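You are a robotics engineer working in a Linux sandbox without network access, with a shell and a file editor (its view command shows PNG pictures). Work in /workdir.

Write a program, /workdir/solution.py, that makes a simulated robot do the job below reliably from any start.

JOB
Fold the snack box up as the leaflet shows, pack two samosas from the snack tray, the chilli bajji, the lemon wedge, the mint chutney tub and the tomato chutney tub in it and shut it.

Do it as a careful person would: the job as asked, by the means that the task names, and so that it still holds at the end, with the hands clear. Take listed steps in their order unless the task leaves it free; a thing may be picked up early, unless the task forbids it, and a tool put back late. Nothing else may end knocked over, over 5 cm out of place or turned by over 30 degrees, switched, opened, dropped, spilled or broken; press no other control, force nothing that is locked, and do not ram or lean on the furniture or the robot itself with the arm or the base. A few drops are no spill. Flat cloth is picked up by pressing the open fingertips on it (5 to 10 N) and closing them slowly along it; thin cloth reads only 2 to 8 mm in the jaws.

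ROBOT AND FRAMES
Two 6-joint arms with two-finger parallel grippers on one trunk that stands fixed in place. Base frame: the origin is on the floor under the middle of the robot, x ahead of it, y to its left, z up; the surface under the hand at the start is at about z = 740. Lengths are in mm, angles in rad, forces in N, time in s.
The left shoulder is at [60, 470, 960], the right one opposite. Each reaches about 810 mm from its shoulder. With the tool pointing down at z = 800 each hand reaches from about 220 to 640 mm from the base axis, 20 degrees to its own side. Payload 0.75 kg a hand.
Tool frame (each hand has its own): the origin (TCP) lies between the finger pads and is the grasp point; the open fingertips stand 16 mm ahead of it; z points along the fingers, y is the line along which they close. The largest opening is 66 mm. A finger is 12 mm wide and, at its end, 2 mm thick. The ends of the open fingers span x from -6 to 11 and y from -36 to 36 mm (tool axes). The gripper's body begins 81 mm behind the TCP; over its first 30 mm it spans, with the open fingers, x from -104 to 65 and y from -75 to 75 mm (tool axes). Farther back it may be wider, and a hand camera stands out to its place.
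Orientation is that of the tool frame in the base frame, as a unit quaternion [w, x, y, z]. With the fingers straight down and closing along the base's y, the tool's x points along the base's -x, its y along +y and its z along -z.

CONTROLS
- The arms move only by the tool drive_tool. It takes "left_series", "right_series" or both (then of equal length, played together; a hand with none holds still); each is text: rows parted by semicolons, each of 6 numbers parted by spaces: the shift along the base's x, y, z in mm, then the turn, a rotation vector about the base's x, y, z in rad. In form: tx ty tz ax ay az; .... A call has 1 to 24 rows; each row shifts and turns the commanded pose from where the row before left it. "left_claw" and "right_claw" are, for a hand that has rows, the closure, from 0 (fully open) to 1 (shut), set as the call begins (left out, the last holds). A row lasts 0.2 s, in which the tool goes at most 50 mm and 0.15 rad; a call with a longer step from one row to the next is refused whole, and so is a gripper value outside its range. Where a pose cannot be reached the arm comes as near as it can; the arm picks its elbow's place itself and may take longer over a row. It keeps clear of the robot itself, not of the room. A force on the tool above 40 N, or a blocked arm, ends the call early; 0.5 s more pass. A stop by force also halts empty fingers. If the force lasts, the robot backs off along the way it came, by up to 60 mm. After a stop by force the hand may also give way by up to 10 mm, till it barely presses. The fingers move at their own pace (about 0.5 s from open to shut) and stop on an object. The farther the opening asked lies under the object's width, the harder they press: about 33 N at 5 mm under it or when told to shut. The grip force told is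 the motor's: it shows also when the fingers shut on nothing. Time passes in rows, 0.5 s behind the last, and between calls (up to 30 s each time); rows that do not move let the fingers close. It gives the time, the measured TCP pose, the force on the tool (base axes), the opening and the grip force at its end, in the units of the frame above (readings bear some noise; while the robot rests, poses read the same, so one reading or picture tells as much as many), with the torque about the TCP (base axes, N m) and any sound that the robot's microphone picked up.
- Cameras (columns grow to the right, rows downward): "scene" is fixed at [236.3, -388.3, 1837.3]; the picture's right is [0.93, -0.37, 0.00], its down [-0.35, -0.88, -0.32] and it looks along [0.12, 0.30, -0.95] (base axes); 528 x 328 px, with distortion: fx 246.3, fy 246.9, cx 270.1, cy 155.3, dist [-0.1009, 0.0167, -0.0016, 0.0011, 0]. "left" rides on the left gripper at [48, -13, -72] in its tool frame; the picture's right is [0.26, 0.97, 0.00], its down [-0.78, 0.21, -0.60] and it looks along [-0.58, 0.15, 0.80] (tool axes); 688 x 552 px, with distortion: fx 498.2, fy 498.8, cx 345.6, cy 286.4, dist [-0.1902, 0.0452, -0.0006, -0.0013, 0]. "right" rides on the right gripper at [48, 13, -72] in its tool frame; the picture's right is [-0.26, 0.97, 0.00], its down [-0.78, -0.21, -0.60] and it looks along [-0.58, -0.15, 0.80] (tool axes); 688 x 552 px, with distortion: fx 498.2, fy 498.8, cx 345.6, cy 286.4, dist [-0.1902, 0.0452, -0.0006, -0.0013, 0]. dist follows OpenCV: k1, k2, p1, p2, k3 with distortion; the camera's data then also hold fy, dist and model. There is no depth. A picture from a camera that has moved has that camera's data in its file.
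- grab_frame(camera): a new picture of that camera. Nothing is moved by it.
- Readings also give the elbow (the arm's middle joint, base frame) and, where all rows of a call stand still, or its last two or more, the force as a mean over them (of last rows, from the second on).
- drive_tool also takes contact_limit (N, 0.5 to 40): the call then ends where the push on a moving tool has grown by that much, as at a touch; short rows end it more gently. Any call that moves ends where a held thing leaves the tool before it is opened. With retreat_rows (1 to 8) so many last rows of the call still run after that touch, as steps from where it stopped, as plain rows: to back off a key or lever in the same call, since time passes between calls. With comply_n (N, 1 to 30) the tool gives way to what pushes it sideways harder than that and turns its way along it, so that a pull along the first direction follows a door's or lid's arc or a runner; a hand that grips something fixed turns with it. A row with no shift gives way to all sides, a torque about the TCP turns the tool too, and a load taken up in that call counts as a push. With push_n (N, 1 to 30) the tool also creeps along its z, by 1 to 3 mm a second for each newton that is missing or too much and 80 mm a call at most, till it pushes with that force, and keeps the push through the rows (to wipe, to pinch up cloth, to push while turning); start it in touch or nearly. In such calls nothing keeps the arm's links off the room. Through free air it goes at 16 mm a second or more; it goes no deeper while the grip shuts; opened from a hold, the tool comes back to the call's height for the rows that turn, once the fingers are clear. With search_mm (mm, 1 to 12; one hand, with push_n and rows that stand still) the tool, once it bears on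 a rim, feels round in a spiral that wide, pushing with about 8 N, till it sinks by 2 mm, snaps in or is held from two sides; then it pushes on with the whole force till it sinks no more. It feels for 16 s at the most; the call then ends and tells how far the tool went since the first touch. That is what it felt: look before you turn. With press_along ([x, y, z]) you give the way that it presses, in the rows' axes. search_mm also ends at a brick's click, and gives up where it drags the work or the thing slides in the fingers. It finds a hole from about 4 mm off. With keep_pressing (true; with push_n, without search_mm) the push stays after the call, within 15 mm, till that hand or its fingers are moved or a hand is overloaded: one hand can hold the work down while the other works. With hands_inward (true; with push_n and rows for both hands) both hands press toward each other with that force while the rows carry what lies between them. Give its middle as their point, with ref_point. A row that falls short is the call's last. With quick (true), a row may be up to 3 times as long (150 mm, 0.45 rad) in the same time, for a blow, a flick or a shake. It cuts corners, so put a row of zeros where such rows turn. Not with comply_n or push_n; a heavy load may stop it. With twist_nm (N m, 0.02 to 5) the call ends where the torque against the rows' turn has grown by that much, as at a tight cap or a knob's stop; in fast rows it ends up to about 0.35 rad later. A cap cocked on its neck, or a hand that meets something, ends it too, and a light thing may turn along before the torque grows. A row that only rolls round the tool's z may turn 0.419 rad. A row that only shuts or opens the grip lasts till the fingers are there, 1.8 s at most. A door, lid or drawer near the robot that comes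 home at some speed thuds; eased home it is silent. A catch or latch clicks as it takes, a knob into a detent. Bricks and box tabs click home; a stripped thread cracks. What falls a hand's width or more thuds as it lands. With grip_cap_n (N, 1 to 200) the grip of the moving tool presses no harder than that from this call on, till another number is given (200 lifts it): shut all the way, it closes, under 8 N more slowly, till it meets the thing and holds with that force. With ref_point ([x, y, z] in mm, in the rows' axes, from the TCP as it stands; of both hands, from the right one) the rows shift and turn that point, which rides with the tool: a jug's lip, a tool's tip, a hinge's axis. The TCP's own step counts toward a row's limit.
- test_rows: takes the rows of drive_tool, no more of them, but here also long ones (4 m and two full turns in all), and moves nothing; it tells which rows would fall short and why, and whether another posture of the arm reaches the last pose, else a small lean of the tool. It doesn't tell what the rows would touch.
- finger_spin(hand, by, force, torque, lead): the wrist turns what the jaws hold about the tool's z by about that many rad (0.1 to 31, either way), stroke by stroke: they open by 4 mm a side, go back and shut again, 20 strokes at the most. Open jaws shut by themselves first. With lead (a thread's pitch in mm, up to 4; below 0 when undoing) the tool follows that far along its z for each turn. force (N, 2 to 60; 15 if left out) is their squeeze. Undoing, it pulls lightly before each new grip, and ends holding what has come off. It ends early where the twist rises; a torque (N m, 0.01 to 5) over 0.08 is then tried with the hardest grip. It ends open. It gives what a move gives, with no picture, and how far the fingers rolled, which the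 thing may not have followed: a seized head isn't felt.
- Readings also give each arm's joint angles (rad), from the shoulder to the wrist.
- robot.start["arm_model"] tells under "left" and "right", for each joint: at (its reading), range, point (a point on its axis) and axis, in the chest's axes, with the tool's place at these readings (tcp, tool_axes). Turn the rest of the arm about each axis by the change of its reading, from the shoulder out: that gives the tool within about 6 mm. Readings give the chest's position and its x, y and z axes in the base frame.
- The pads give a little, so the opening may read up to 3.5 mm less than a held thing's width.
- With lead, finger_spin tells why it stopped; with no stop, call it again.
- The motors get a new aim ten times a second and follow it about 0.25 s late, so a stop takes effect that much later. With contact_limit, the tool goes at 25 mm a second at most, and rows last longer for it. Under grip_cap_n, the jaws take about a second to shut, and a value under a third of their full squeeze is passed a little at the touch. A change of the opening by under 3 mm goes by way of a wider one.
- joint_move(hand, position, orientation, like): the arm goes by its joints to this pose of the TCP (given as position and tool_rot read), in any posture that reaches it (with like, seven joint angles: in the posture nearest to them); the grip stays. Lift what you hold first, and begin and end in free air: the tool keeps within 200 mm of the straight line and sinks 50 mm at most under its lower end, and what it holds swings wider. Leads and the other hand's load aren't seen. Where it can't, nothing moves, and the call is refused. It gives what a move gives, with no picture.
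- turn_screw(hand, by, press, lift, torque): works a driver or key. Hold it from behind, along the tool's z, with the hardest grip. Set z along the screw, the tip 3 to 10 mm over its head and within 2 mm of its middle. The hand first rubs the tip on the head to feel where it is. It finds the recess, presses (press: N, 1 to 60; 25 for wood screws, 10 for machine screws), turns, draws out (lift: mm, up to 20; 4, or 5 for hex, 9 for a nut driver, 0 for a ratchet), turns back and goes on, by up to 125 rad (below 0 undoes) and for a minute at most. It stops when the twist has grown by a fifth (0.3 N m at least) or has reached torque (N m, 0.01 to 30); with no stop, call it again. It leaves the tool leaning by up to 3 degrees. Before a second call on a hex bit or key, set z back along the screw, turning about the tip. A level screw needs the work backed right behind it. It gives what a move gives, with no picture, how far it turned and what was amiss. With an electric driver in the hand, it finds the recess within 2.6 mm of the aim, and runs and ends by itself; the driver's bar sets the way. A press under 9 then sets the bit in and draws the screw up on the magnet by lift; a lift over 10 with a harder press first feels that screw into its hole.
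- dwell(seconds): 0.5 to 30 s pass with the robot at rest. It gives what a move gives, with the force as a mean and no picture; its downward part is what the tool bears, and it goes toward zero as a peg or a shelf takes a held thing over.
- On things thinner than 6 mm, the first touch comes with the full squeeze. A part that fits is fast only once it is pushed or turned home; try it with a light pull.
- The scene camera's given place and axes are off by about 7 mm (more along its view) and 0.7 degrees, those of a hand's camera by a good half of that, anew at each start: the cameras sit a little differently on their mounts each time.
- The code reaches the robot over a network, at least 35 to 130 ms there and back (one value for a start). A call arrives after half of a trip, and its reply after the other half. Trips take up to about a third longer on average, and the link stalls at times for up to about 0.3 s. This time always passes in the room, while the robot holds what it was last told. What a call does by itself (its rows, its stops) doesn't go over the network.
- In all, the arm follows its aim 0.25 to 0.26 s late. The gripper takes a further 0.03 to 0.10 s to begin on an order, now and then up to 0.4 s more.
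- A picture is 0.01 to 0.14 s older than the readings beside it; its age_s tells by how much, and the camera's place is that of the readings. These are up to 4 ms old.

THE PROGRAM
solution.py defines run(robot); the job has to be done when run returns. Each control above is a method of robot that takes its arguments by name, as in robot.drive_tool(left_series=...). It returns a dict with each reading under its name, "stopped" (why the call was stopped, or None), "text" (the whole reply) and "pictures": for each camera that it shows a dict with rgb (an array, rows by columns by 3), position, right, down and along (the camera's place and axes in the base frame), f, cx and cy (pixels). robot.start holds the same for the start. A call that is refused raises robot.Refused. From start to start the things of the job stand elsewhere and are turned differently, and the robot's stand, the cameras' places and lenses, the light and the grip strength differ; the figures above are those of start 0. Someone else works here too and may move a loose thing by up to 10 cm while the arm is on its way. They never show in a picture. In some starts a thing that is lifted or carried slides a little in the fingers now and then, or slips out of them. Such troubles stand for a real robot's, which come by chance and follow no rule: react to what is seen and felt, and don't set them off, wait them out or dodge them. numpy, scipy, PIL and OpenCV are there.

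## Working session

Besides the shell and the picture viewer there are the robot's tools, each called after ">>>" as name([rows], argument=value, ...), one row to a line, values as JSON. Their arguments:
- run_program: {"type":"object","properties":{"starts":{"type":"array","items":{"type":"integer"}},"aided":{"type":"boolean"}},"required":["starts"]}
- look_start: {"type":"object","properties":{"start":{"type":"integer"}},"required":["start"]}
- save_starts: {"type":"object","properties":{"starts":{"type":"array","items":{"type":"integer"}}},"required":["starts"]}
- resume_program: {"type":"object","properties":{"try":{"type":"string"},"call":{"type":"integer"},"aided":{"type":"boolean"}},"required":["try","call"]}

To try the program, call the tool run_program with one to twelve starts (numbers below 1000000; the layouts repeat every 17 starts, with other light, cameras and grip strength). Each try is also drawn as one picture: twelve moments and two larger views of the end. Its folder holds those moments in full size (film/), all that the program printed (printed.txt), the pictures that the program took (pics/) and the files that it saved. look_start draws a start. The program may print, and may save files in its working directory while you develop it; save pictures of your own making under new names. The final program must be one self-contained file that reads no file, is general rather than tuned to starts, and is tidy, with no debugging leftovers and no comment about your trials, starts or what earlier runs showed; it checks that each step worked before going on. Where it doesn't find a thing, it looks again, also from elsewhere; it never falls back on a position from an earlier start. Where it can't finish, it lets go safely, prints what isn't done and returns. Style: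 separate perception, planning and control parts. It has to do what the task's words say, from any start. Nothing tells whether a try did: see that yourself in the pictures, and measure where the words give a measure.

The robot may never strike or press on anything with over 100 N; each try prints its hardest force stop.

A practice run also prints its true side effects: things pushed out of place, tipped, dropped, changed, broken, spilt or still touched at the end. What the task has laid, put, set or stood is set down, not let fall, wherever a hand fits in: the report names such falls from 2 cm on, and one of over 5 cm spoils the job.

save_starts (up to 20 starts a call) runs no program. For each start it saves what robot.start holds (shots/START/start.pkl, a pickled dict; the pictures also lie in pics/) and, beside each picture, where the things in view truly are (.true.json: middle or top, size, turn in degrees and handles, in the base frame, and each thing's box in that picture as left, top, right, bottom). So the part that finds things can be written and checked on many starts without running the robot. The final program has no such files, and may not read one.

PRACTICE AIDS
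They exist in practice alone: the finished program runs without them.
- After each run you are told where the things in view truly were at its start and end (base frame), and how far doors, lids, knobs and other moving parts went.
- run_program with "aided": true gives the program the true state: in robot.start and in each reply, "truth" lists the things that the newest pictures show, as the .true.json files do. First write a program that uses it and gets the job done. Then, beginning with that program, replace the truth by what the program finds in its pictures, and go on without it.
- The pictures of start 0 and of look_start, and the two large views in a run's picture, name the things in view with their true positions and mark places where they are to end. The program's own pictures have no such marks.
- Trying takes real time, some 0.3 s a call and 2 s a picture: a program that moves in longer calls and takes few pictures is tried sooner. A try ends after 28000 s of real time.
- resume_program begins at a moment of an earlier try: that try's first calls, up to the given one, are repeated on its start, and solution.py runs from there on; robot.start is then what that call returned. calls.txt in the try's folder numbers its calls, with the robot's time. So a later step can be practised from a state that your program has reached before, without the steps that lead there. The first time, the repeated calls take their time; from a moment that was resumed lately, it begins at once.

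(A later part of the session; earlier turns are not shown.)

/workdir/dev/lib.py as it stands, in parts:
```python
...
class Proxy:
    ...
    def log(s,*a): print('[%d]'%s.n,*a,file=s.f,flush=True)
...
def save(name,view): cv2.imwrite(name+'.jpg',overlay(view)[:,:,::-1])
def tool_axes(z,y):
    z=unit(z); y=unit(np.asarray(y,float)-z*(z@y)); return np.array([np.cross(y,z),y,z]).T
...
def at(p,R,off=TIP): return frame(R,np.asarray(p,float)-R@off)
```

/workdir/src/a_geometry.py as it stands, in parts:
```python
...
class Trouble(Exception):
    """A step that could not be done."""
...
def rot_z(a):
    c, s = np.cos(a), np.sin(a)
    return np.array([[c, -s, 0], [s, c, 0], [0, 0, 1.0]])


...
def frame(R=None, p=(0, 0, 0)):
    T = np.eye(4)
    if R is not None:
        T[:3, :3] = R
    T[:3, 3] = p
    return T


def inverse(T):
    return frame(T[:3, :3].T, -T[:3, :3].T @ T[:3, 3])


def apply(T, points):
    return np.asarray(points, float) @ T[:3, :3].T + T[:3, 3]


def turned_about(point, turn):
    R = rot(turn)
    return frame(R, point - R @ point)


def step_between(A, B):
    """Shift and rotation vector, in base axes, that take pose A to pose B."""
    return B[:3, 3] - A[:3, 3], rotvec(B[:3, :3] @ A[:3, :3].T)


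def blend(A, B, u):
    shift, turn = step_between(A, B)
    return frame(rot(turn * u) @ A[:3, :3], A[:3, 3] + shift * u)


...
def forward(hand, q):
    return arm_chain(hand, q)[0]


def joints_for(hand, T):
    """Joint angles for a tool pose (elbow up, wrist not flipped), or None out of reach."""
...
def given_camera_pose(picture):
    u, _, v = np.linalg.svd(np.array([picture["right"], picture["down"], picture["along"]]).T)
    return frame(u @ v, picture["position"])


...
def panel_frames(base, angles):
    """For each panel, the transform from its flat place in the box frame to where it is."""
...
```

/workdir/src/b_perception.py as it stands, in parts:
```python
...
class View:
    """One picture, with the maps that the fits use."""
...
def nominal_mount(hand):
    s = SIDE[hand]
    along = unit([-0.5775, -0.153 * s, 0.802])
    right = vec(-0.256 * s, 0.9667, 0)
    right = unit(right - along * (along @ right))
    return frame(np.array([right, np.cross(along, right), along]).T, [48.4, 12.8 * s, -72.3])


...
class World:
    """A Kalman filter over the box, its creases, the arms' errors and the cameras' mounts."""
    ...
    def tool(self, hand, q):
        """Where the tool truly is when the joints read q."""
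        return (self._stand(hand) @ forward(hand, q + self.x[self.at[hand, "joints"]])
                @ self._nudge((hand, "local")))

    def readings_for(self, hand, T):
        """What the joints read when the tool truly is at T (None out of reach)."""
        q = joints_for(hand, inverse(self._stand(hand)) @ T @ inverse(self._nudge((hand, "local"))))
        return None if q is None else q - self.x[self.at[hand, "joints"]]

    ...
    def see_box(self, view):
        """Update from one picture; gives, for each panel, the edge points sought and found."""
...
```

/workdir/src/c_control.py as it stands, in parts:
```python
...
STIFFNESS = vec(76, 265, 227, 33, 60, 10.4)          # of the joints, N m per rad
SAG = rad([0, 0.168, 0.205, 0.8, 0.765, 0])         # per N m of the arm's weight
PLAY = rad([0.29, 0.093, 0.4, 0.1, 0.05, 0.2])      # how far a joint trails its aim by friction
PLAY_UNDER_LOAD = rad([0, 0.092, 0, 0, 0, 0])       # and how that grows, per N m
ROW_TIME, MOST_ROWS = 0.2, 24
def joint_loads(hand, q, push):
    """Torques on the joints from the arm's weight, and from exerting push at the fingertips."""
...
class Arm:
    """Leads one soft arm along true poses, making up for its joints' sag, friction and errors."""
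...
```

```bash
cd /workdir; cat src/c_control.py; cat dev/lib.py; cat dev/exp.py; cat solution.py; cat dev/last.sh dev/sh.py
```

```text
# ======================================================================================
# Control
# ======================================================================================

STIFFNESS = vec(76, 265, 227, 33, 60, 10.4)          # of the joints, N m per rad
SAG = rad([0, 0.168, 0.205, 0.8, 0.765, 0])         # per N m of the arm's weight
PLAY = rad([0.29, 0.093, 0.4, 0.1, 0.05, 0.2])      # how far a joint trails its aim by friction
PLAY_UNDER_LOAD = rad([0, 0.092, 0, 0, 0, 0])       # and how that grows, per N m
ROW_TIME, MOST_ROWS = 0.2, 24


def joint_loads(hand, q, push):
    """Torques on the joints from the arm's weight, and from exerting push at the fingertips."""
    T, points, axes = arm_chain(hand, q)
    top, elbow, wrist = points[1:4]
    masses = [(0.79, top + (elbow - top) * 0.62, 2), (0.32, elbow + (wrist - elbow) * 0.35, 3),
              (0.41, elbow + (wrist - elbow) * 0.83, 4), (0.715, wrist + T[:3, 2] * 99, 6)]
    weight = np.zeros(6)
    for mass, centre, joints in masses:
        weight[:joints] -= 9.81e-3 * mass * np.cross(axes, centre - points)[:joints, 2]
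    return weight, -(np.cross(apply(T, TIP) - points, push) * axes).sum(1) / 1000


class Arm:
    """Leads one soft arm along true poses, making up for its joints' sag, friction and errors."""

    def __init__(self, robot, world, hand):
        self.robot, self.world, self.hand = robot, world, hand
        self.read(robot.start)
        self._start_afresh()

    def _start_afresh(self):
        """At the start and after a stop, the motors' aim is about where the arm stands."""
        self.goal = self.q.copy()                   # where the joints should be
        self.aim = forward(self.hand, self.q)       # what the motors were last told
        self.push = np.zeros(3)                     # force that the fingertips should exert
        self.trend = np.zeros(6)                    # the way each joint last went
        self.trust = 0                              # how often the aim has been checked

    def read(self, reply):
        hand = self.hand
        w, x, y, z = reply[hand + "_tool_rot"]
        angles = np.delete(np.array(reply[hand + "_joint angles"], float), 2)
        T = frame(Rotation.from_quat([x, y, z, w]).as_matrix(), reply[hand + "_position"])
        q = joints_for(hand, T)
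        self.q = angles if q is None or abs(q - angles).max() > 0.2 else q
        self.opening = float(reply[hand + "_gripper_width"])
        self.force = np.array(reply[hand + "_contact_force"], float)

    def pose(self):
        return self.world.tool(self.hand, self.q)

    def target(self):
        return self.world.tool(self.hand, self.goal)

    def tip(self):
        return apply(self.pose(), TIP)

    def lag(self):
        """How far the fingertips are from where they should be."""
        return apply(self.target(), TIP) - self.tip()

    def exerted(self):
        """The force that the fingertips exert, reckoned from how far the joints trail."""
        J = np.array([joint_loads(self.hand, self.q, e)[1] / STIFFNESS for e in np.eye(3)]).T
        return self.push + np.linalg.lstsq(J, self.q - self.goal, rcond=None)[0]

    def _rows(self, stations, pushes, speed):
        """Joint goals and pushes, one for each row, through the stations, with a soft end."""
        fine, force, cost = [self.goal], [self.push], [0.0]
        T = forward(self.hand, self.goal)
        for q, push in zip(stations, pushes):
            q0, push0 = fine[-1], force[-1]
            for u in np.linspace(0, 1, int(abs(q - q0).max() / 0.03) + 2)[1:]:
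                fine.append(q0 + (q - q0) * u)
                force.append(push0 + (push - push0) * u)
                before, T = T, forward(self.hand, fine[-1])
                shift, turn = step_between(before, T)
                cost.append(cost[-1] + 1e-6 + max(
                    np.linalg.norm(shift) / (speed * ROW_TIME),
                    np.linalg.norm(turn) / min(0.11, 0.03 + speed * 0.0008),
                    abs(fine[-1] - fine[-2]).max() / 0.16,
                    np.linalg.norm(force[-1] - force[-2]) / 2.0))
        total = cost[-1]
        marks = np.linspace(0, total, int(np.ceil(total)) + 1)[1:]
        if total > 1.5 and speed > 45:
            last = marks[-1] - marks[-2]
            marks = np.r_[marks[0] * 0.35, marks[:-1], total - last * vec(0.45, 0.15, 0)]
        return [(np.array([np.interp(m, cost, c) for c in np.transpose(fine)]),
                 np.array([np.interp(m, cost, c) for c in np.transpose(force)])) for m in marks]

    def _step(self, q, push):
        """The row that brings the joints to q with this push."""
        weight, load = joint_loads(self.hand, q, push)
        before = joint_loads(self.hand, self.goal, self.push)[1]
        play = PLAY + PLAY_UNDER_LOAD * abs(weight + load)
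        change = q - self.goal - (load - before) / STIFFNESS
        self.trend = np.clip(self.trend + change / (0.1 * play), -1, 1)
        aim = forward(self.hand, q - SAG * weight - load / STIFFNESS + self.trend * play)
        row = np.concatenate(step_between(self.aim, aim))
        self.aim, self.goal, self.push = aim, q, push
        return row

    def through_joints(self, stations, speed=160, claw=None, push=None, **options):
        """Go through joint readings; push is a force, or one for each station."""
        pushes = np.broadcast_to(np.zeros(3) if push is None else push, (len(stations), 3))
        rows = self._rows(stations, pushes, speed)
        if claw is not None:
            options[self.hand + "_claw"] = float(np.clip(1 - claw / OPEN, 0, 1))
        reply = None
        for chunk in np.array_split(np.arange(len(rows)), -(-len(rows) // MOST_ROWS)):
            text = ";".join(" ".join("%.5f" % v for v in self._step(*rows[i])) for i in chunk)
            reply = self.robot.drive_tool(**{self.hand + "_series": text}, **options)
            self.read(reply)
            if reply["stopped"] or "short by" in reply["text"]:
                self._start_afresh()
                raise Trouble("the %s arm was held up (%s)"
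                              % (self.hand, reply["stopped"] or "out of reach"))
        return reply

    def follow(self, poses, speed=50, **options):
        """Go through true poses in straight lines."""
        dense, pushes = [], []
        push = options.pop("push", None)
        wanted = np.broadcast_to(np.zeros(3) if push is None else push, (len(poses), 3))
        before, push0 = self.target(), self.push
        for T, push in zip(poses, wanted):
            shift, turn = step_between(before, T)
            count = int(max(np.linalg.norm(shift) / 12, np.linalg.norm(turn) / 0.08)) + 1
            for u in np.linspace(0, 1, count + 1)[1:]:
                dense.append(self.world.readings_for(self.hand, blend(before, T, u)))
                pushes.append(push0 + (push - push0) * u)
            before, push0 = T, push
        if any(q is None for q in dense):
            raise Trouble("a pose is out of the %s arm's reach" % self.hand)
        return self.through_joints(dense, speed, push=np.array(pushes), **options)

    def learn(self):
        """In free air, whatever keeps the tool off its goal is an error in the aim on record."""
        gain = max(1 / (1 + self.trust), 0.4)
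        shift, turn = step_between(forward(self.hand, self.goal), forward(self.hand, self.q))
        self.aim = frame(rot(gain * turn) @ self.aim[:3, :3], self.aim[:3, 3] + gain * shift)
        self.goal = self.goal + gain * (self.q - self.goal)
        self.trust += 1

    def settle(self, T, within=1.0, tries=3):
        """Bring the tool to a pose in free air."""
        for _ in range(tries):
            self.learn()
            if np.linalg.norm(self.tip() - apply(T, TIP)) < within:
                break
            self.follow([T], 40)

    def grip(self, opening, **options):
        return self.through_joints([self.goal], claw=opening, push=self.push, **options)

    def look(self):
        picture = self.robot.grab_frame(camera=self.hand)["pictures"][self.hand]
        q = joints_for(self.hand, given_camera_pose(picture) @ inverse(nominal_mount(self.hand)))
        return View(self.hand, picture, self.q if q is None else q, self.opening)
import glob,pickle,json,sys,os
for _f in sorted(glob.glob('/workdir/src/[a-e]_*.py')): exec(compile(open(_f).read(),_f,'exec'))
np.set_printoptions(precision=2,suppress=True,linewidth=200)
def overlay(view):
    im=(255*(view.rgb/255.)**0.7).astype(np.uint8).copy(); e=getattr(view,'edges',None)
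    if e is not None:
        for p,a,c,cl in zip(e['uv'],view.agree,e['on_card'],e['clear']):
            if cl: cv2.circle(im,tuple(np.round(p*16).astype(int)),16 if view.camera!='scene' else 6,((0,255,255) if a else (255,0,255)) if c else ((0,200,0) if a else (255,0,0)),-1,cv2.LINE_AA,4)
    return im
def sheet(ims,cols,path='/workdir/v/a.png',scale=1):
    ims=[cv2.resize(i,None,fx=scale,fy=scale,interpolation=cv2.INTER_AREA) if scale!=1 else i for i in ims]
    H=max(i.shape[0] for i in ims);W=max(i.shape[1] for i in ims); S=np.zeros((H*-(-len(ims)//cols),W*cols,3),np.uint8)
    for k,i in enumerate(ims): S[k//cols*H:k//cols*H+i.shape[0],k%cols*W:k%cols*W+i.shape[1]]=i
    cv2.imwrite(path,S[:,:,::-1])
import time
SHORT=lambda n:n.replace('snack box ','').replace('right ','R').replace('left ','L').replace(' wall','').replace(' ','')
class Proxy:
    "logs calls; keeps the newest truth"
    def __init__(s,robot,n=0): s.r=robot; s.start=robot.start; s.Refused=robot.Refused; s.n=n; s.truth={}; s.f=open('dbg.txt','w'); s.last=robot.start; s.take(robot.start); s.t0=time.time()
    def take(s,r):
        t=r.get('truth'); t=t['things'] if isinstance(t,dict) else (t or []); s.fresh=[]
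        for k in t:
            n=k['name']; n=n+'2' if n in s.fresh else n
            s.truth[n]=k; s.fresh.append(n)
    def __getattr__(s,m):
        if m.startswith('__'): raise AttributeError(m)
        def f(**kw):
            r=getattr(s.r,m)(**kw); s.n+=1; s.take(r)
            if 't' in r: s.last=r
            for l in r['text'].split('\n'):
                if l and not l.startswith(('left_','right_','t:','chest','taken')) and 'allow' not in l: s.log('   !',l[:230])
            return r
        return f
    def log(s,*a): print('[%d]'%s.n,*a,file=s.f,flush=True)
    def state(s):
        b=s.truth.get('snack box',{})
        return ('box %s %s tilt %s | '%(b.get('centre'),b.get('yaw'),b.get('tilt')))+' '.join('%s=%.1f'%(SHORT(n),s.truth[n]['now']) for n in s.fresh if 'now' in s.truth[n] and abs(s.truth[n]['now'])>0.15)
def truebox(px):
    b=px.truth['snack box']; return vec(*b['centre'][:2],rad(b['yaw']-90))
def save(name,view): cv2.imwrite(name+'.jpg',overlay(view)[:,:,::-1])
def tool_axes(z,y):
    z=unit(z); y=unit(np.asarray(y,float)-z*(z@y)); return np.array([np.cross(y,z),y,z]).T
def leaning(heading,lean,roll=0): return rot_z(rad(heading))@rot_y(np.pi-rad(lean))@rot_z(rad(roll))
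def at(p,R,off=TIP): return frame(R,np.asarray(p,float)-R@off)
exec(open('/workdir/dev/lib.py').read())
def fly(a,T,claw=None):
    a.through_joints([a.world.readings_for(a.hand,T)],claw=claw); a.learn()
def calibrate(px):
    w=World(px.start['pictures']['scene']); A={h:Arm(px,w,h) for h in HANDS}
    v=View('scene',px.start['pictures']['scene']); b,sc=find_blank(w,v); w.assume('box',b,[12,12,.05]); w.see_box(v)
    for h in HANDS: fly(A[h],frame(leaning(0,0),[330,-420*SIDE[h],1000]))
    for h in HANDS:
        a=A[h]; s=SIDE[h]
        for k,(dx,dy,z,hd,ln,rl) in enumerate([(-90,150,960,20,0,0),(-40,110,850,50,20,40),(-20,110,830,60,35,-50),(-110,200,840,-10,10,-30)]):
            c=w.box()[:3,3]; fly(a,frame(leaning(hd*s,ln,rl*s),[c[0]+dx,c[1]-s*dy,z])); v=a.look()
            if k==0: px.log('fingers',w.see_fingers(v))
            r=w.see_box(v); save('cal%s%d'%(h,k),v); px.log(h,np.sum(list(r.values()),0),w.x[:3]-truebox(px),np.degrees(w.x[w.at[h,'joints']]),w.x[w.at[h,'local']][:3])
        fly(a,frame(leaning(0,0),[330,-420*s,1000]))
    return w,A
def dump(name,px,w,A):
    pickle.dump((px.n,w.__dict__,{h:{k:v for k,v in a.__dict__.items() if k not in('robot','world')} for h,a in A.items()}),open(name+'.pkl','wb')); px.log('checkpoint',name)
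def load(path,robot):
    n,wd,ad=pickle.load(open('/workdir/runs/'+path+'.pkl','rb')); px=Proxy(robot,n); w=World.__new__(World); w.__dict__=wd; A={}
    for h in ad: A[h]=Arm.__new__(Arm); A[h].__dict__=dict(ad[h],robot=px,world=w)
    return px,w,A
def where(px,a,tag,off=TIP):
    Bi=inverse(a.world.box()); p=apply(Bi@a.pose(),off); px.log(tag,a.hand[0],'tip',p.round(1),'err',(p-apply(Bi@a.target(),off)).round(1),'F',(Bi[:3,:3]@a.force).round(1),'ex',(Bi[:3,:3]@a.exerted()).round(1),'w',a.opening)
    T,P,Ax=arm_chain(a.hand,a.q); tau=-((np.cross(T[:3,3]-P,a.force)*Ax).sum(1)/1000+Ax@np.array(px.last[a.hand+'_ft_torque']))
    pickle.dump((a.q,joints_for(a.hand,a.aim),tau,joint_loads(a.hand,a.q,np.zeros(3))[0]),open('tau.pkl','ab'))
def snap(px,a,name,fit=False):
    v=a.look()
    if fit: a.world.see_box(v)
    save(name,v); px.log(name,px.state()); return v
exec(open('/workdir/dev/exp.py').read())
def run(robot):
    px,w,A=load('018_start8/in',robot); L,R=A['left'],A['right']; B=w.box()
    off=vec(3.5,33,16); Fb=lambda *f:B[:3,:3]@vec(*f); N=9; r=241.5
    up=lambda T,d:frame(T[:3,:3],T[:3,3]+[0,0,d])
    def P(y,z,a=0,x=0): return B@at([x,y,z],rot(EX*a)@tool_axes([.2,-.12,-1],[0,1,0]),off)
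    arc=lambda a:P(-96.6+r*np.cos(a),1+r*np.sin(a),a*.8); F=lambda a:Fb(0,-N*np.cos(a)-1*np.sin(a),-N*np.sin(a)+1*np.cos(a))
    R.follow([P(144,0)],20,push=Fb(0,-N,-2)); a0=0
    for k,top in enumerate([15,25,33,42]):
        ph=rad(np.linspace(a0,top,4)); a0=top; R.follow([arc(a) for a in ph],30,push=[F(a) for a in ph]); where(px,R,'lift%d'%top,off); snap(px,L,'s%d'%(k+1))
        if R.lag()@Fb(0,1,0)>15: break
    ph=rad(np.linspace(a0,a0-15,4)); R.follow([arc(a) for a in ph],30,push=[F(a) for a in ph]); a=ph[-1]; snap(px,L,'t0')
    R.follow([arc(a)],30); R.follow([P(-96.6+(r+25)*np.cos(a),(r+25)*np.sin(a),a*.8)],30); snap(px,L,'t1'); dump('up',px,w,A)
    R.follow([P(170,100,0)],60); snap(px,R,'t2'); px.dwell(seconds=10); snap(px,L,'t3')
#!/bin/bash
# show the newest run's log
d=$(ls -d /workdir/runs/* | tail -1); echo $d; cut -c1-${2:-220} $d/dbg.txt | tail -${1:-60}; tail -5 $d/printed.txt
import sys,glob,cv2,numpy as np,os
# sh.py [run] cols scale names...
a=sys.argv[1:]
d=sorted(glob.glob('/workdir/runs/*'))[-1]
if not a[0].isdigit(): d=glob.glob('/workdir/runs/'+a.pop(0)[1:]+'*')[0]
cols=int(a[0]); sc=float(a[1]); ims=[]
for n in a[2:]:
    for f in sorted(glob.glob(d+'/'+n+('' if '.' in n else '.jpg'))):
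        i=cv2.resize(cv2.imread(f),None,fx=sc,fy=sc,interpolation=cv2.INTER_AREA if sc<1 else cv2.INTER_CUBIC); cv2.putText(i,os.path.basename(f)[:-4],(4,16),0,.55,(0,255,255),1,cv2.LINE_AA); ims.append(i)
H=max(i.shape[0] for i in ims);W=max(i.shape[1] for i in ims); S=np.zeros((H*-(-len(ims)//cols),W*cols,3),np.uint8)
for k,i in enumerate(ims): S[k//cols*H:k//cols*H+i.shape[0],k%cols*W:k%cols*W+i.shape[1]]=i
cv2.imwrite('/workdir/v/a.png',S); print(S.shape)
```

View /workdir/start0/pics/000_scene.png

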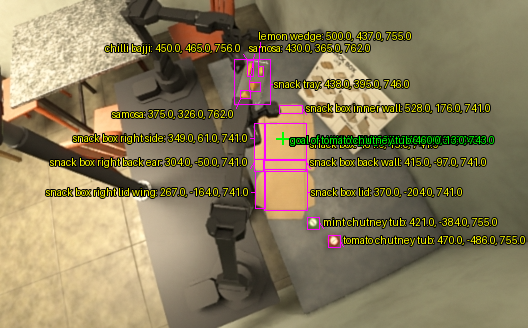

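```bash
cd /workdir; ls v pics pics/* | head -120; cat runs/018_start8/dbg.txt | tail -30; cat runs/019_start8/dbg.txt; ls runs/019_start8 runs/019_start8/film
```

```text
pics:

v:
a.png
b.png
[20] [33.4  53.18 72.29 44.52 31.35 94.85]
[23] hold l tip [  26.  -112.5    6.5] err [ 1.  -0.5  0.6] F [-4.7 -4.2 22.5] w 0.0
[26] s0 box [422.0, 31.0, 742.0] 177.0 tilt 0 | 
[27] down r tip [ -0.2 148.5   0.9] err [-0.2  0.5  0.4] F [-10.4   4.8   3.6] w 66.0
[28] in r tip [ -0.3 143.7   1.2] err [-0.3 -0.3  1.2] F [-4.8  7.2  5.5] w 66.0
[28] checkpoint in
[29] lift5 r tip [ -0.4 142.4  22. ] err [-0.4 -1.6 -0. ] F [-0.6  6.  -5.5] w 66.0
[30] s1 box [422.0, 31.0, 750.0] 177.0 tilt 5 | Rside=1.0 Lside=4.8 front=0.5 back=1.5
[31] lift10 r tip [ -0.6 139.9  42.4] err [-0.6 -1.4 -0.5] F [ 0.1  6.6 -4.3] w 66.0
[32] s2 box [423.0, 31.0, 758.0] 177.0 tilt 10 | Rside=2.2 Lside=9.6 front=1.2 back=3.0
[33] lift20 r tip [ -0.4 129.5  81.1] err [-0.4 -0.9 -2.5] F [-9.9 11.1  0.4] w 66.0
[34] s3 box [427.0, 31.0, 772.0] 177.0 tilt 19 | Rside=3.9 Lside=18.6 front=2.2 back=5.4
[35] lift30 r tip [-10.4  90.1 117.8] err [-10.4 -22.4  -3.9] F [-13.4   9.2   0.1] w 66.0
[36] s4 box [421.0, 31.0, 744.0] 177.0 tilt 1 | Lside=1.4 front=0.2 Rside=0.7 Lbackear=0.2
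[39] u0 box [421.0, 31.0, 744.0] 177.0 tilt 1 | Lside=1.4 Rside=0.7 front=0.2 Rfrontear=-0.2 Lbackear=0.2
[40] u1 box [421.0, 31.0, 744.0] 177.0 tilt 1 | Lside=1.4 Rside=0.7 front=0.2 Rfrontear=-0.2 Lbackear=0.2
[42] u2 box [420.0, 33.0, 741.0] 177.0 tilt 0 | Rside=0.7 Lside=3.4 front=0.2 Lbackear=0.2
[44] u3 box [420.0, 33.0, 741.0] 177.0 tilt 0 | Rside=0.7 Lside=3.4 front=0.2 Lbackear=0.2
[44] checkpoint far
[30] lift15 r tip [ -0.9 135.   62.5] err [-0.9 -1.7 -1. ] F [-10.9  15.8   3. ] ex [-2.7 -7.   1.6] w 66.0
[31] s1 box [425.0, 31.0, 765.0] 177.0 tilt 14 | Rside=3.9 Lside=14.0 front=1.7 back=4.1
[32] lift25 r tip [ -0.8 121.3 100.2] err [-0.8 -1.  -2.9] F [-10.7  16.6   2.7] ex [-2.  -7.   1.8] w 66.0
[33] s2 box [430.0, 31.0, 780.0] 177.0 tilt 23 | Rside=4.8 Lside=23.4 front=2.7
[34] lift33 r tip [  0.  104.9 129.9] err [ 0.  -1.1 -2.6] F [-11.9  17.3   2. ] ex [-3.1 -6.1  1.4] w 66.0
[35] s3 box [436.0, 31.0, 792.0] 177.0 tilt 31 | Rside=5.4 Lside=31.4 front=3.3
runs/019_start8:
calls.txt
dbg.txt
film
film.png
pics
printed.txt
s1.jpg
s2.jpg
s3.jpg
solution.py
tau.pkl

runs/019_start8/film:
00_40s.png
01_48s.png
02_48s.png
03_54s.png
04_54s.png
05_59s.png
06_59s.png
07_65s.png
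08_65s.png
09_71s.png
10_71s.png
11_73s.pngls: cannot access 'pics/*': No such file or directory
```

View /workdir/runs/019_start8/film.png

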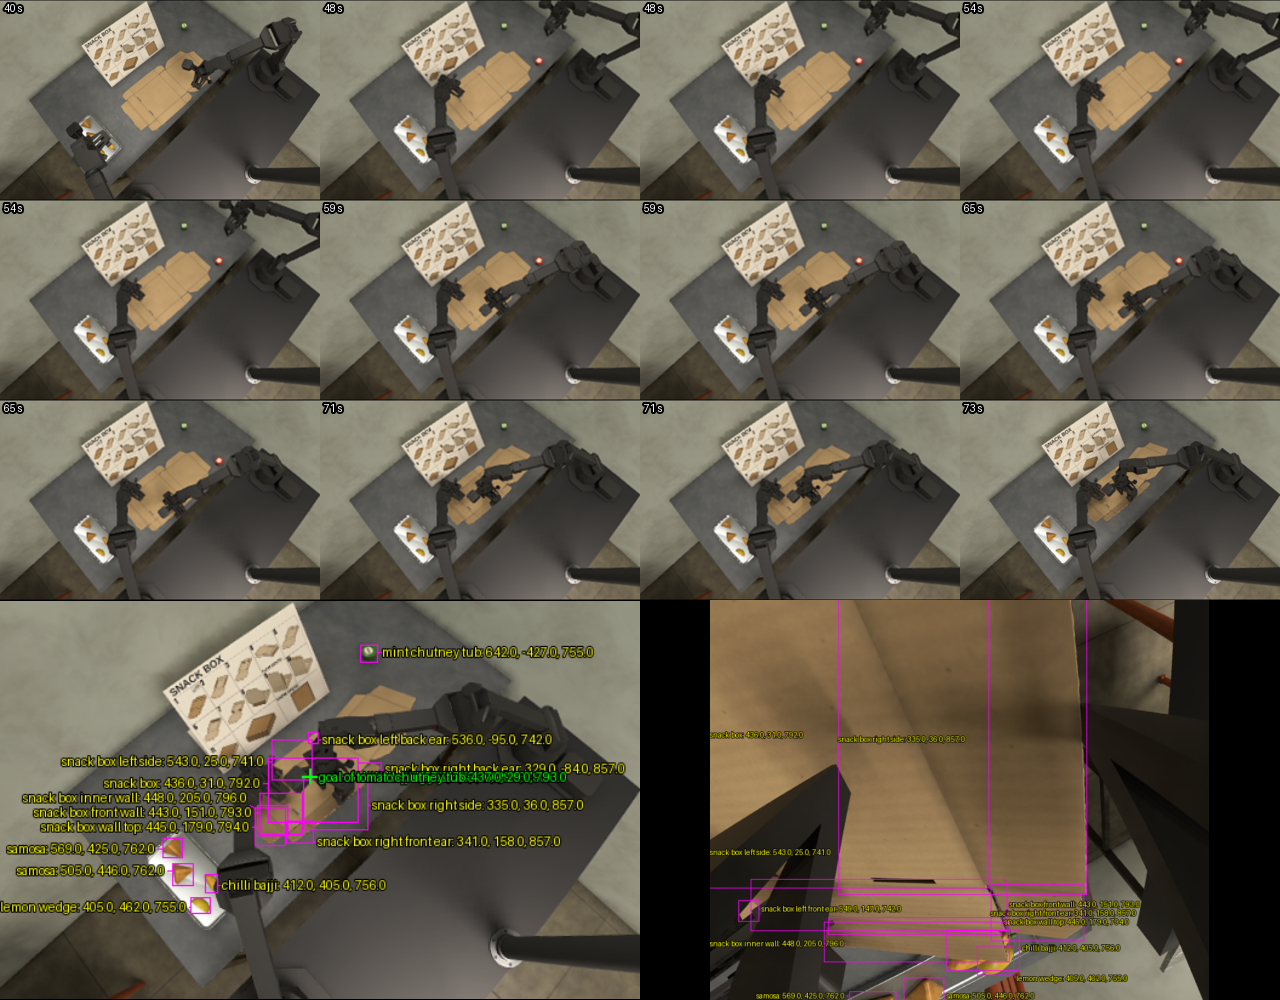

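```bash
cd /workdir; ls start0 start0/pics shots/0 shots/0/pics; cat shots/8/pics/*scene*.true.json 2>/dev/null | head -c 3000 || ls shots/8; cat runs/019_start8/printed.txt | tail; ls runs/002_start1 runs/002_start1/pics runs/003_start1/pics
```

```text
shots/0:
pics
start.pkl

shots/0/pics:
000_left.json
000_left.png
000_left.true.json
000_right.json
000_right.png
000_right.true.json
000_scene.json
000_scene.png
000_scene.true.json

start0:
pics

start0/pics:
000_left.json
000_left.png
000_right.json
000_right.png
000_scene.json
000_scene.png
{"time_s": 0.0, "things": [{"name": "snack box", "centre": [422.0, 31.0, 741.0], "size": [193.0, 193.0, 3.0], "yaw": 177.0, "tilt": 0, "foot_top_z": [740.0, 743.0], "box": [221, 122, 299, 195]}, {"name": "samosa", "centre": [569.0, 425.0, 762.0], "size": [57.0, 52.0, 37.0], "yaw": 92.0, "tilt": 0, "foot_top_z": [744.0, 781.0], "box": [134, 195, 150, 211]}, {"name": "snack box inside", "top": [422.0, 29.0, 743.0], "size": [166.0, 156.0], "yaw": 177.0}, {"name": "samosa", "centre": [505.0, 446.0, 762.0], "size": [57.0, 52.0, 37.0], "yaw": 152.0, "tilt": 0, "foot_top_z": [744.0, 781.0], "box": [142, 216, 157, 234]}, {"name": "chilli bajji", "centre": [412.0, 405.0, 756.0], "size": [88.0, 28.0, 25.0], "yaw": -178.0, "tilt": 0, "foot_top_z": [744.0, 769.0]}, {"name": "lemon wedge", "centre": [405.0, 462.0, 755.0], "size": [56.0, 23.0, 23.0], "yaw": -168.0, "tilt": 0, "foot_top_z": [744.0, 767.0], "box": [157, 244, 168, 255]}, {"name": "mint chutney tub", "centre": [642.0, -427.0, 755.0], "size": [50.0, 50.0, 31.0], "yaw": 151.0, "tilt": 0, "foot_top_z": [740.0, 771.0], "box": [297, 36, 311, 50]}, {"name": "tomato chutney tub", "centre": [315.0, -388.0, 755.0], "size": [50.0, 50.0, 31.0], "yaw": 179.0, "tilt": 0, "foot_top_z": [740.0,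 771.0], "box": [354, 93, 368, 107]}, {"name": "snack box right back ear", "centre": [295.0, -83.0, 741.0], "handles": [[298.0, -104.0, 741.0]], "moves": "turns", "axis": [-1.0, 0.05, 0.0], "pivot": [296.0, -56.0, 741.0], "now": 0.0, "shut_open": [90.0, 0.0], "box": [299, 151, 317, 170]}, {"name": "snack box back wall", "centre": [415.0, -90.0, 741.0], "moves": "turns", "axis": [-1.0, 0.05, 0.0], "pivot": [417.0, -66.0, 741.0], "now": -0.0, "shut_open": [90.0, 0.0], "box": [262, 114, 309, 159]}, {"name": "snack box right lid wing", "centre": [298.0, -203.0, 741.0], "handles": [[285.0, -213.0, 741.0]], "moves": "turns", "axis": [0.05, 1.0, 0.0], "pivot": [317.0, -200.0, 741.0], "now": 0.0, "shut_open": [90.0, 0.0], "box": [309, 121, 347, 151]}, {"name": "snack box lid", "centre": [409.0, -205.0, 741.0], "moves": "turns", "axis": [-1.0, 0.05, 0.0], "pivot": [414.0, -114.0, 741.0], "now": 0.0, "shut_open": [90.0, 0.0], "box": [273, 99, 343, 150]}, {"name": "snack box right side", "centre": [301.0, 37.0, 741.0], "moves": "turns", "axis": [0.05, 1.0, 0.0], "pivot": [325.0, 36.0, 741.0], "now": 0.0, "shut_open": [90.0, 0.0], "box": [258, 160, 307, 206]}, {"name": "snack box left back ear", "centre": [536.0, -96.0, 741.0], "handles": [[525.0, -116.0, 741.0]], "moves": "turns", "axis": [-1.0, 0.05, 0.0], "pivot": [538.0, -69.0, 741.0], "now": 0.0, "shut_open": [90.0, 0.0], "box": [254, 107, 272, 122]}, {"name": "snack box left lid wing", "centre": [520.0, -214.0, 741.0], "handles": [[532.0, -226.0, 741.0]], "moves": "turns", "axis": [-0.05, -1.0, 0.0], "pivot": [501.0, -210.0, 741.0], "now": 0.0, "shut_open": [90.0, 0.0], "box": [273, 89, 296, 113]}, {"name": "snack box left side", "centre": [542.0, 24.0, 741.0], "moves": "turns",  File "<frozen runpy>", line 203, in _run_module_as_main
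  File "<frozen runpy>", line 88, in _run_code
  File "solution.py", line 10, in run
    ph=rad(np.linspace(a0,top,4)); a0=top; R.follow([arc(a) for a in ph],30,push=[F(a) for a in ph]); where(px,R,'lift%d'%top,off); snap(px,L,'s%d'%(k+1))
                                           ~~~~~~~~^^^^^^^^^^^^^^^^^^^^^^^^^^^^^^^^^^^^^^^^^^^^^^^^^
  File "/workdir/src/c_control.py", line 137, in follow
    raise Trouble("a pose is out of the %s arm's reach" % self.hand)
<run_path>.Trouble: a pose is out of the right arm's reach
runs/002_start1:
calls.txt
film
film.png
pics
printed.txt
solution.py

runs/002_start1/pics:
000_left.json
000_left.png
000_right.json
000_right.png
000_scene.json
000_scene.png
005_right.json
005_right.png
007_right.json
007_right.png
010_right.json
010_right.png
014_left.json
014_left.png
015_scene.json
015_scene.png

runs/003_start1/pics:
000_left.json
000_left.png
000_right.json
000_right.png
000_scene.json
000_scene.png
002_left.json
002_left.png
004_left.json
004_left.png
007_left.json
007_left.png
009_left.json
009_left.png
011_left.json
011_left.png
014_left.json
014_left.png
016_left.json
016_left.png
018_left.json
018_left.png
021_left.json
021_left.png
023_right.json
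023_right.png
025_right.json
025_right.png
028_right.json
028_right.png
030_right.json
030_right.png
032_right.json
032_right.png
033_scene.json
033_scene.png
```

```bash
cd /workdir; python3 - <<'E'
import cv2,glob,numpy as np
fs=sorted(glob.glob('runs/002_start1/pics/*t.png'))+sorted(glob.glob('runs/003_start1/pics/*t.png'))[:8]
ims=[cv2.resize(cv2.imread(f),None,fx=.4,fy=.4) for f in fs]
for i,f in zip(ims,fs): cv2.putText(i,f[5:8]+f.split('/')[-1],(4,16),0,.5,(0,255,255),1)
while len(ims)%5: ims.append(ims[0]*0)
cv2.imwrite('v/a.png',np.vstack([np.hstack(ims[i:i+5]) for i in range(0,len(ims),5)]))
E
```

```text
(no output)
```

View /workdir/v/a.png

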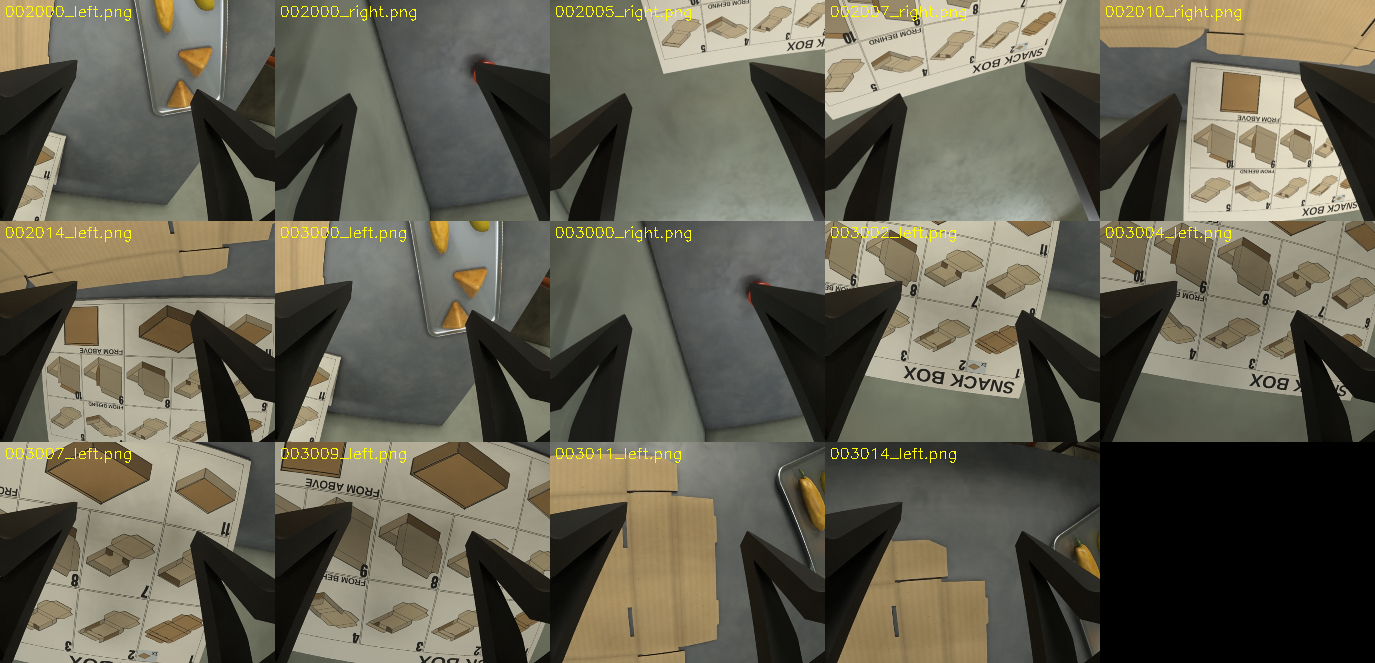

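```bash
cd /workdir; python3 - <<'E'
s=open('src/c_control.py').read()
a=s.index('class Arm:')
head=s[:a]
body='''class Arm:
    """Leads one soft arm along true poses, making up for its joints' sag, friction and errors."""

    def __init__(self, rig, hand):
        self.rig, self.world, self.hand = rig, rig.world, hand
        self.read(rig.robot.start)
        self.start_afresh()

    def start_afresh(self):
        """At the start and after a stop, the motors' aim is about where the arm stands."""
        self.goal = self.q.copy()                   # where the joints should be
        self.aim = forward(self.hand, self.q)       # what the motors were last told
        self.push = np.zeros(3)                     # force that the fingertips should exert
        self.trend = np.zeros(6)                    # the way each joint last went
        self.trust = 0                              # how often the aim has been checked

    def read(self, reply):
        hand = self.hand
        w, x, y, z = reply[hand + "_tool_rot"]
        angles = np.delete(np.array(reply[hand + "_joint angles"], float), 2)
        T = frame(Rotation.from_quat([x, y, z, w]).as_matrix(), reply[hand + "_position"])
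        q = joints_for(hand, T)
        self.q = angles if q is None or abs(q - angles).max() > 0.2 else q
        self.opening = float(reply[hand + "_gripper_width"])
        self.squeeze = float(reply[hand + "_grip_force"])

    def pose(self):
        return self.world.tool(self.hand, self.q)

    def target(self):
        return self.world.tool(self.hand, self.goal)

    def tip(self):
        return apply(self.pose(), TIP)

    def lag(self):
        """How far the fingertips are from where they should be."""
        return apply(self.target(), TIP) - self.tip()

    def exerted(self):
        """The force that the fingertips exert, reckoned from how far the joints trail."""
        J = np.array([joint_loads(self.hand, self.q, e)[1] / STIFFNESS for e in np.eye(3)]).T
        return self.push + np.linalg.lstsq(J, self.q - self.goal, rcond=None)[0]

    def through(self, stations, speed=200, push=None, claw=None):
        """A move through joint readings; push is a force, or one for each station."""
        pushes = np.broadcast_to(np.zeros(3) if push is None else push, (len(stations), 3))
        states, cost = [np.r_[self.goal, self.push]], [0.0]
        T = forward(self.hand, self.goal)
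        for state in np.c_[np.array(stations), pushes]:
            first = states[-1]
            for u in np.linspace(0, 1, int(abs(state - first)[:6].max() / 0.03) + 2)[1:]:
                states.append(first + (state - first) * u)
                change = states[-1] - states[-2]
                before, T = T, forward(self.hand, states[-1][:6])
                shift, turn = step_between(before, T)
                cost.append(cost[-1] + 1e-6 + max(
                    np.linalg.norm(shift) / (speed * ROW_TIME),
                    np.linalg.norm(turn) / min(0.12, 0.03 + speed * 0.0008),
                    abs(change[:6]).max() / 0.16, np.linalg.norm(change[6:]) / 3.0))
        return Move(self, np.array(states), np.array(cost), claw, speed > 45)

    def along(self, poses, speed=50, push=None, claw=None):
        """A move through true poses in straight lines."""
        stations, pushes = [], []
        wanted = np.broadcast_to(np.zeros(3) if push is None else push, (len(poses), 3))
        before, first = self.target(), self.push
        for T, last in zip(poses, wanted):
            shift, turn = step_between(before, T)
            count = int(max(np.linalg.norm(shift) / 12, np.linalg.norm(turn) / 0.08)) + 1
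            for u in np.linspace(0, 1, count + 1)[1:]:
                stations.append(self.world.readings_for(self.hand, blend(before, T, u)))
                pushes.append(first + (last - first) * u)
            before, first = T, last
        if any(q is None for q in stations):
            raise Trouble("a pose is out of the %s arm's reach" % self.hand)
        return self.through(stations, speed, np.array(pushes), claw)

    def row(self, q, push):
        """The row that brings the joints to q with this push."""
        weight, load = joint_loads(self.hand, q, push)
        before = joint_loads(self.hand, self.goal, self.push)[1]
        play = PLAY + PLAY_UNDER_LOAD * abs(weight + load)
        change = q - self.goal - (load - before) / STIFFNESS
        self.trend = np.clip(self.trend + change / (0.1 * play), -1, 1)
        aim = forward(self.hand, q - SAG * weight - load / STIFFNESS + self.trend * play)
        row = np.concatenate(step_between(self.aim, aim))
        self.aim, self.goal, self.push = aim, q, push
        return " ".join("%.5f" % v for v in row)

    def follow(self, poses, speed=50, push=None, claw=None, **options):
        return self.rig.play(self.along(poses, speed, push, claw), **options)

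    def grip(self, opening, **options):
        return self.rig.play(self.through([self.goal], push=self.push, claw=opening), **options)

    def learn(self):
        """In free air, whatever keeps the tool off its goal is an error in the aim on record."""
        gain = max(1 / (1 + self.trust), 0.4)
        shift, turn = step_between(forward(self.hand, self.goal), forward(self.hand, self.q))
        self.aim = frame(rot(gain * turn) @ self.aim[:3, :3], self.aim[:3, 3] + gain * shift)
        self.goal = self.goal + gain * (self.q - self.goal)
        self.trust += 1

    def settle(self, T, within=1.0, tries=3):
        """Bring the tool to a pose in free air."""
        for _ in range(tries):
            self.learn()
            if np.linalg.norm(self.tip() - apply(T, TIP)) < within:
                break
            self.follow([T], 40)

    def look(self):
        picture = self.rig.robot.grab_frame(camera=self.hand)["pictures"][self.hand]
        q = joints_for(self.hand, given_camera_pose(picture) @ inverse(nominal_mount(self.hand)))
        return View(self.hand, picture, self.q if q is None else q, self.opening)


class Move:
    """Joint goals and pushes of one arm, with the number of rows that each may be reached in."""

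    def __init__(self, arm, states, cost, claw, brisk):
        self.arm, self.states, self.cost, self.claw, self.brisk = arm, states, cost, claw, brisk

    def row(self, share):
        state = np.array([np.interp(share * self.cost[-1], self.cost, c) for c in self.states.T])
        return self.arm.row(state[:6], state[6:])


class Rig:
    """Both arms."""

    def __init__(self, robot, world):
        self.robot, self.world = robot, world
        self.arms = {hand: Arm(self, hand) for hand in HANDS}

    def play(self, *moves, **options):
        """Play moves together; brisk ones begin and end softly."""
        count = int(np.ceil(max(move.cost[-1] for move in moves)))
        marks = np.arange(1.0, count + 1)
        if count > 1 and any(move.brisk for move in moves):
            marks = np.r_[0.35, marks[:-1], count - vec(0.45, 0.15, 0)]
        for move in moves:
            if move.claw is not None:
                options[move.arm.hand + "_claw"] = float(np.clip(1 - move.claw / OPEN, 0, 1))
        for chunk in np.array_split(marks / count, -(-len(marks) // MOST_ROWS)):
            series = {move.arm.hand + "_series": ";".join(move.row(share) for share in chunk)
                      for move in moves}
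            reply = self.robot.drive_tool(**series, **options)
            for arm in self.arms.values():
                arm.read(reply)
            if reply["stopped"] or "short by" in reply["text"]:
                for move in moves:
                    move.arm.start_afresh()
                raise Trouble("an arm was held up (%s)" % (reply["stopped"] or "out of reach"))
'''
open('src/c_control.py','w').write(head+body)
s=open('dev/lib.py').read()
s+='''
def dump(name,px,rig,**extra):
    pickle.dump((px.n,rig.world.__dict__,{h:{k:v for k,v in a.__dict__.items() if k not in('rig','world')} for h,a in rig.arms.items()},extra),open(name+'.pkl','wb')); px.log('checkpoint',name)
def load(path,robot):
    d=pickle.load(open('/workdir/runs/'+path+'.pkl','rb')); n,wd,ad=d[:3]; px=Proxy(robot,n); w=World.__new__(World); w.__dict__=wd
    rig=Rig.__new__(Rig); rig.robot=px; rig.world=w; rig.arms={}
    for h in ad: a=rig.arms[h]=Arm.__new__(Arm); a.__dict__=dict(ad[h],rig=rig,world=w)
    return px,w,rig
def where(px,a,tag,off=TIP):
    Bi=inverse(a.world.box()); p=apply(Bi@a.pose(),off); px.log(tag,a.hand[0],'tip',p.round(1),'err',(p-apply(Bi@a.target(),off)).round(1),'turn',np.degrees(Bi[:3,:3]@step_between(a.target(),a.pose())[1]).round(1),'ex',(Bi[:3,:3]@a.exerted()).round(1),'w',a.opening,'sq',getattr(a,'squeeze',0))
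def snap(px,a,name,fit=False):
    v=a.look()
    if fit: a.world.see_box(v)
    save(name,v); px.log(name,px.state()); return v
def fly(a,T,claw=None):
    a.rig.play(a.through([a.world.readings_for(a.hand,T)],claw=claw)); a.learn()
def up(T,d): return frame(T[:3,:3],T[:3,3]+[0,0,d])
def back(T,d): return frame(T[:3,:3],T[:3,3]-T[:3,2]*d)
'''
open('dev/lib.py','w').write(s)
open('dev/exp.py','w').write("exec(open('/workdir/dev/lib.py').read())\n")
E
cat > solution.py <<'E'
exec(open('/workdir/dev/exp.py').read())
def fork(C,W,s,lead,lean,flip):
    "C: crease frame (x axis, y out, z normal; origin mid-thickness). returns pose, opening"
    z=-vec(0,np.cos(lead),np.sin(lead)); n=vec(0,-np.sin(lead),np.cos(lead))
    w=max((W-s)*(np.sin(lead)-0.098*np.cos(lead))+CARD*np.cos(lead),CARD)
    R=rot(n*lean)@tool_axes(z,n*flip)
    return C@at(vec(0,s,CARD/2)-n*w/2,R),w
def crease(F,name,along):
    p=PANELS[name]; return F[name]@frame(np.array([p.axis,p.out,EZ]).T,p.pivot+p.axis*along)
def run(robot):
    px,w,rig=load('018_start8/in',robot); L,R=rig.arms['left'],rig.arms['right']; B=w.box()
    off=vec(3.5,33,16); Fb=lambda *f:B[:3,:3]@vec(*f); N=9; r=241.5
    def P(y,z,a=0,x=0): return B@at([x,y,z],rot(EX*a)@tool_axes([.2,-.12,-1],[0,1,0]),off)
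    arc=lambda a:P(-96.6+r*np.cos(a),1+r*np.sin(a),0); F=lambda a:Fb(0,-N*np.cos(a)-2*np.sin(a),-N*np.sin(a)+2*np.cos(a))
    R.follow([P(144,0)],20,push=Fb(0,-N,-2)); a0=0
    for k,top in enumerate([20,37]):
        ph=rad(np.linspace(a0,top,6)); a0=top; R.follow([arc(a) for a in ph],40,push=[F(a) for a in ph]); where(px,R,'lift%d'%top,off); snap(px,L,'s%d'%(k+1))
    ph=rad(np.linspace(a0,a0-16,4)); R.follow([arc(a) for a in ph],40,push=[F(a)*k for a,k in zip(ph,[1,.8,.6,.3])]); a=ph[-1]; snap(px,L,'t0')
    R.follow([P(-96.6+(r+25)*np.cos(a),(r+25)*np.sin(a))],30); snap(px,L,'t1'); dump('up',px,rig)
    th=rad(px.truth['snack box left side']['now'])
    base=B@turned_about(PANELS['side-'].pivot,EX*th); C=crease(panel_frames(base,{}),'side+',0)
    lead=rad(25); T,op=fork(C,48.3,8,lead,rad(15),-1); px.log(op,w.readings_for('right',T),R.q,T[:3,:3])
    R.follow([up(R.target(),70),back(T,70)],100,claw=op+20); R.learn(); R.follow([T],50); where(px,R,'in'); snap(px,R,'f0'); R.grip(op-1); snap(px,R,'f1'); dump('fork',px,rig)
E
python3 - <<'E'
exec(open('/workdir/solution.py').read())
B=frame(rot_z(rad(87)),(422,31,740))
base=B@turned_about(PANELS['side-'].pivot,EX*rad(20)); C=crease(panel_frames(base,{}),'side+',0)
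for flip in (1,-1):
  for lean in (15,-15):
    T,op=fork(C,48.3,8,rad(25),rad(lean),flip); print(flip,lean,op,T[:3,3],T[:3,2],joints_for('right',T))
print(joints_for('right',B@at([0,144,0],tool_axes([.2,-.12,-1],[0,1,0]))))
E
```

```text
1 15 16.080436556433924 [313.81  29.14 816.23] [ 0.7   0.22 -0.68] [ 1.32  0.71  1.57 -1.16  0.74 -2.58]
1 -15 16.080436556433924 [312.97  37.48 817.51] [ 0.67 -0.29 -0.68] [ 1.36  1.09  0.8  -0.8   1.5  -3.03]
-1 15 16.080436556433924 [312.89  35.96 817.51] [ 0.7   0.22 -0.68] [ 1.33  0.72  1.54 -1.14  0.75  0.53]
-1 -15 16.080436556433924 [314.6   44.16 816.23] [ 0.67 -0.29 -0.68] [ 1.36  1.13  0.72 -0.8   1.53  0.09]
[ 1.19  0.82  1.35 -0.07  0.75 -0.28]
```

>>> resume_program(try="018_start8", call=28, aided=true)

```text
start 8: the program crashed; ended at 79 s after 10 calls; force stops 0; side effects: snack box left side is still touched; picture: runs/020_start8/film.png
truly, at the start (base frame, mm): snack box middle [422.0, 31.0, 741.0], turned 177.0 degrees; samosa middle [569.0, 425.0, 762.0], turned 92.0 degrees; snack box inside top [422.0, 29.0, 743.0], turned 177.0 degrees; samosa middle [505.0, 446.0, 762.0], turned 152.0 degrees; chilli bajji middle [412.0, 405.0, 756.0], turned -178.0 degrees; lemon wedge middle [405.0, 462.0, 755.0], turned -168.0 degrees; mint chutney tub middle [642.0, -427.0, 755.0], turned 151.0 degrees; tomato chutney tub middle [315.0, -388.0, 755.0], turned 179.0 degrees; snack box right back ear middle [295.0, -83.0, 741.0], turned to 0.0 degrees (shut 90.0, open 0.0); snack box back wall middle [415.0, -90.0, 741.0], turned to -0.0 degrees (shut 90.0, open 0.0); snack box right lid wing middle [298.0, -203.0, 741.0], turned to 0.0 degrees (shut 90.0, open 0.0); snack box lid middle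 [409.0, -205.0, 741.0], turned to 0.0 degrees (shut 90.0, open 0.0); snack box right side middle [301.0, 37.0, 741.0], turned to 0.0 degrees (shut 90.0, open 0.0); snack box left back ear middle [536.0, -96.0, 741.0], turned to 0.0 degrees (shut 90.0, open 0.0); snack box left lid wing middle [520.0, -214.0, 741.0], turned to 0.0 degrees (shut 90.0, open 0.0); snack box left side middle [542.0, 24.0, 741.0], turned to 0.0 degrees (shut 90.0, open 0.0)
truly, at the end (base frame, mm): snack box middle [422.0, 32.0, 745.0], turned 177.0 degrees; samosa middle [569.0, 425.0, 762.0], turned 92.0 degrees; snack box inside top [421.0, 30.0, 747.0], turned 177.0 degrees; samosa middle [505.0, 446.0, 762.0], turned 152.0 degrees; chilli bajji middle [412.0, 405.0, 756.0], turned -178.0 degrees; lemon wedge middle [405.0, 462.0, 755.0], turned -168.0 degrees; mint chutney tub middle [642.0, -427.0, 755.0], turned 151.0 degrees; tomato chutney tub middle [315.0, -388.0, 755.0], turned 179.0 degrees; snack box left side middle [542.0, 26.0, 741.0], turned to 2.4 degrees (shut 90.0, open 0.0); snack box left front ear middle [548.0, 148.0, 742.0], turned to 0.1 degrees (shut 90.0, open 0.0); snack box right side middle [301.0, 38.0, 751.0], turned to 0.4 degrees (shut 90.0, open 0.0); snack box front wall middle [428.0, 153.0, 746.0], turned to 0.4 degrees (shut 90.0, open 0.0); snack box right back ear middle [295.0, -82.0, 751.0], turned to -0.3 degrees (shut 90.0, open 0.0); snack box wall top middle [429.0, 180.0, 746.0], turned to -0.0 degrees (shut 90.0, open 0.0); snack box left back ear middle [535.0, -94.0, 742.0], turned to 0.2 degrees (shut 90.0, open 0.0); snack box right front ear middle [308.0, 160.0, 750.0], turned to -0.4 degrees (shut 90.0, open 0.0)
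truly, parts that move: snack box right back ear turns from 90 (shut) to 0 (open) degrees: 0 at the start, -0.3 to 0 on the way, -0.3 at the end; snack box back wall turns from 90 (shut) to 0 (open) degrees: -0 at the start, -0 to 0.4 on the way, 0.4 at the end; snack box right lid wing turns from 90 (shut) to 0 (open) degrees: 0 at the start, 0 to 0 on the way, 0 at the end; snack box lid turns from 90 (shut) to 0 (open) degrees: 0 at the start, 0 to 0 on the way, 0 at the end; snack box right side turns from 90 (shut) to 0 (open) degrees: 0 at the start, 0 to 4.5 on the way, 0.4 at the end; snack box left back ear turns from 90 (shut) to 0 (open) degrees: 0 at the start, 0 to 0.2 on the way, 0.2 at the end; snack box left lid wing turns from 90 (shut) to 0 (open) degrees: 0 at the start, 0 to 0 on the way, 0 at the end; snack box left side turns from 90 (shut) to 0 (open) degrees: 0 at the start, 0 to 19.5 on the way, 2.4 at the end
Traceback (most recent call last):
  File "solution.py", line 23, in run
    R.follow([up(R.target(),70),back(T,70)],100,claw=op+20); R.learn(); R.follow([T],50); where(px,R,'in'); snap(px,R,'f0'); R.grip(op-1); snap(px,R,'f1'); dump('fork',px,rig)
    ~~~~~~~~^^^^^^^^^^^^^^^^^^^^^^^^^^^^^^^^^^^^^^^^^^^^^^^
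  File "/workdir/src/c_control.py", line 117, in follow
    return self.rig.play(self.along(poses, speed, push, claw), **options)
           ~~~~~~~~~~~~~^^^^^^^^^^^^^^^^^^^^^^^^^^^^^^^^^^^^^^^^^^^^^^^^^
  File "/workdir/src/c_control.py", line 180, in play
    raise Trouble("an arm was held up (%s)" % (reply["stopped"] or "out of reach"))
<run_path>.Trouble: an arm was held up (out of reach)
```

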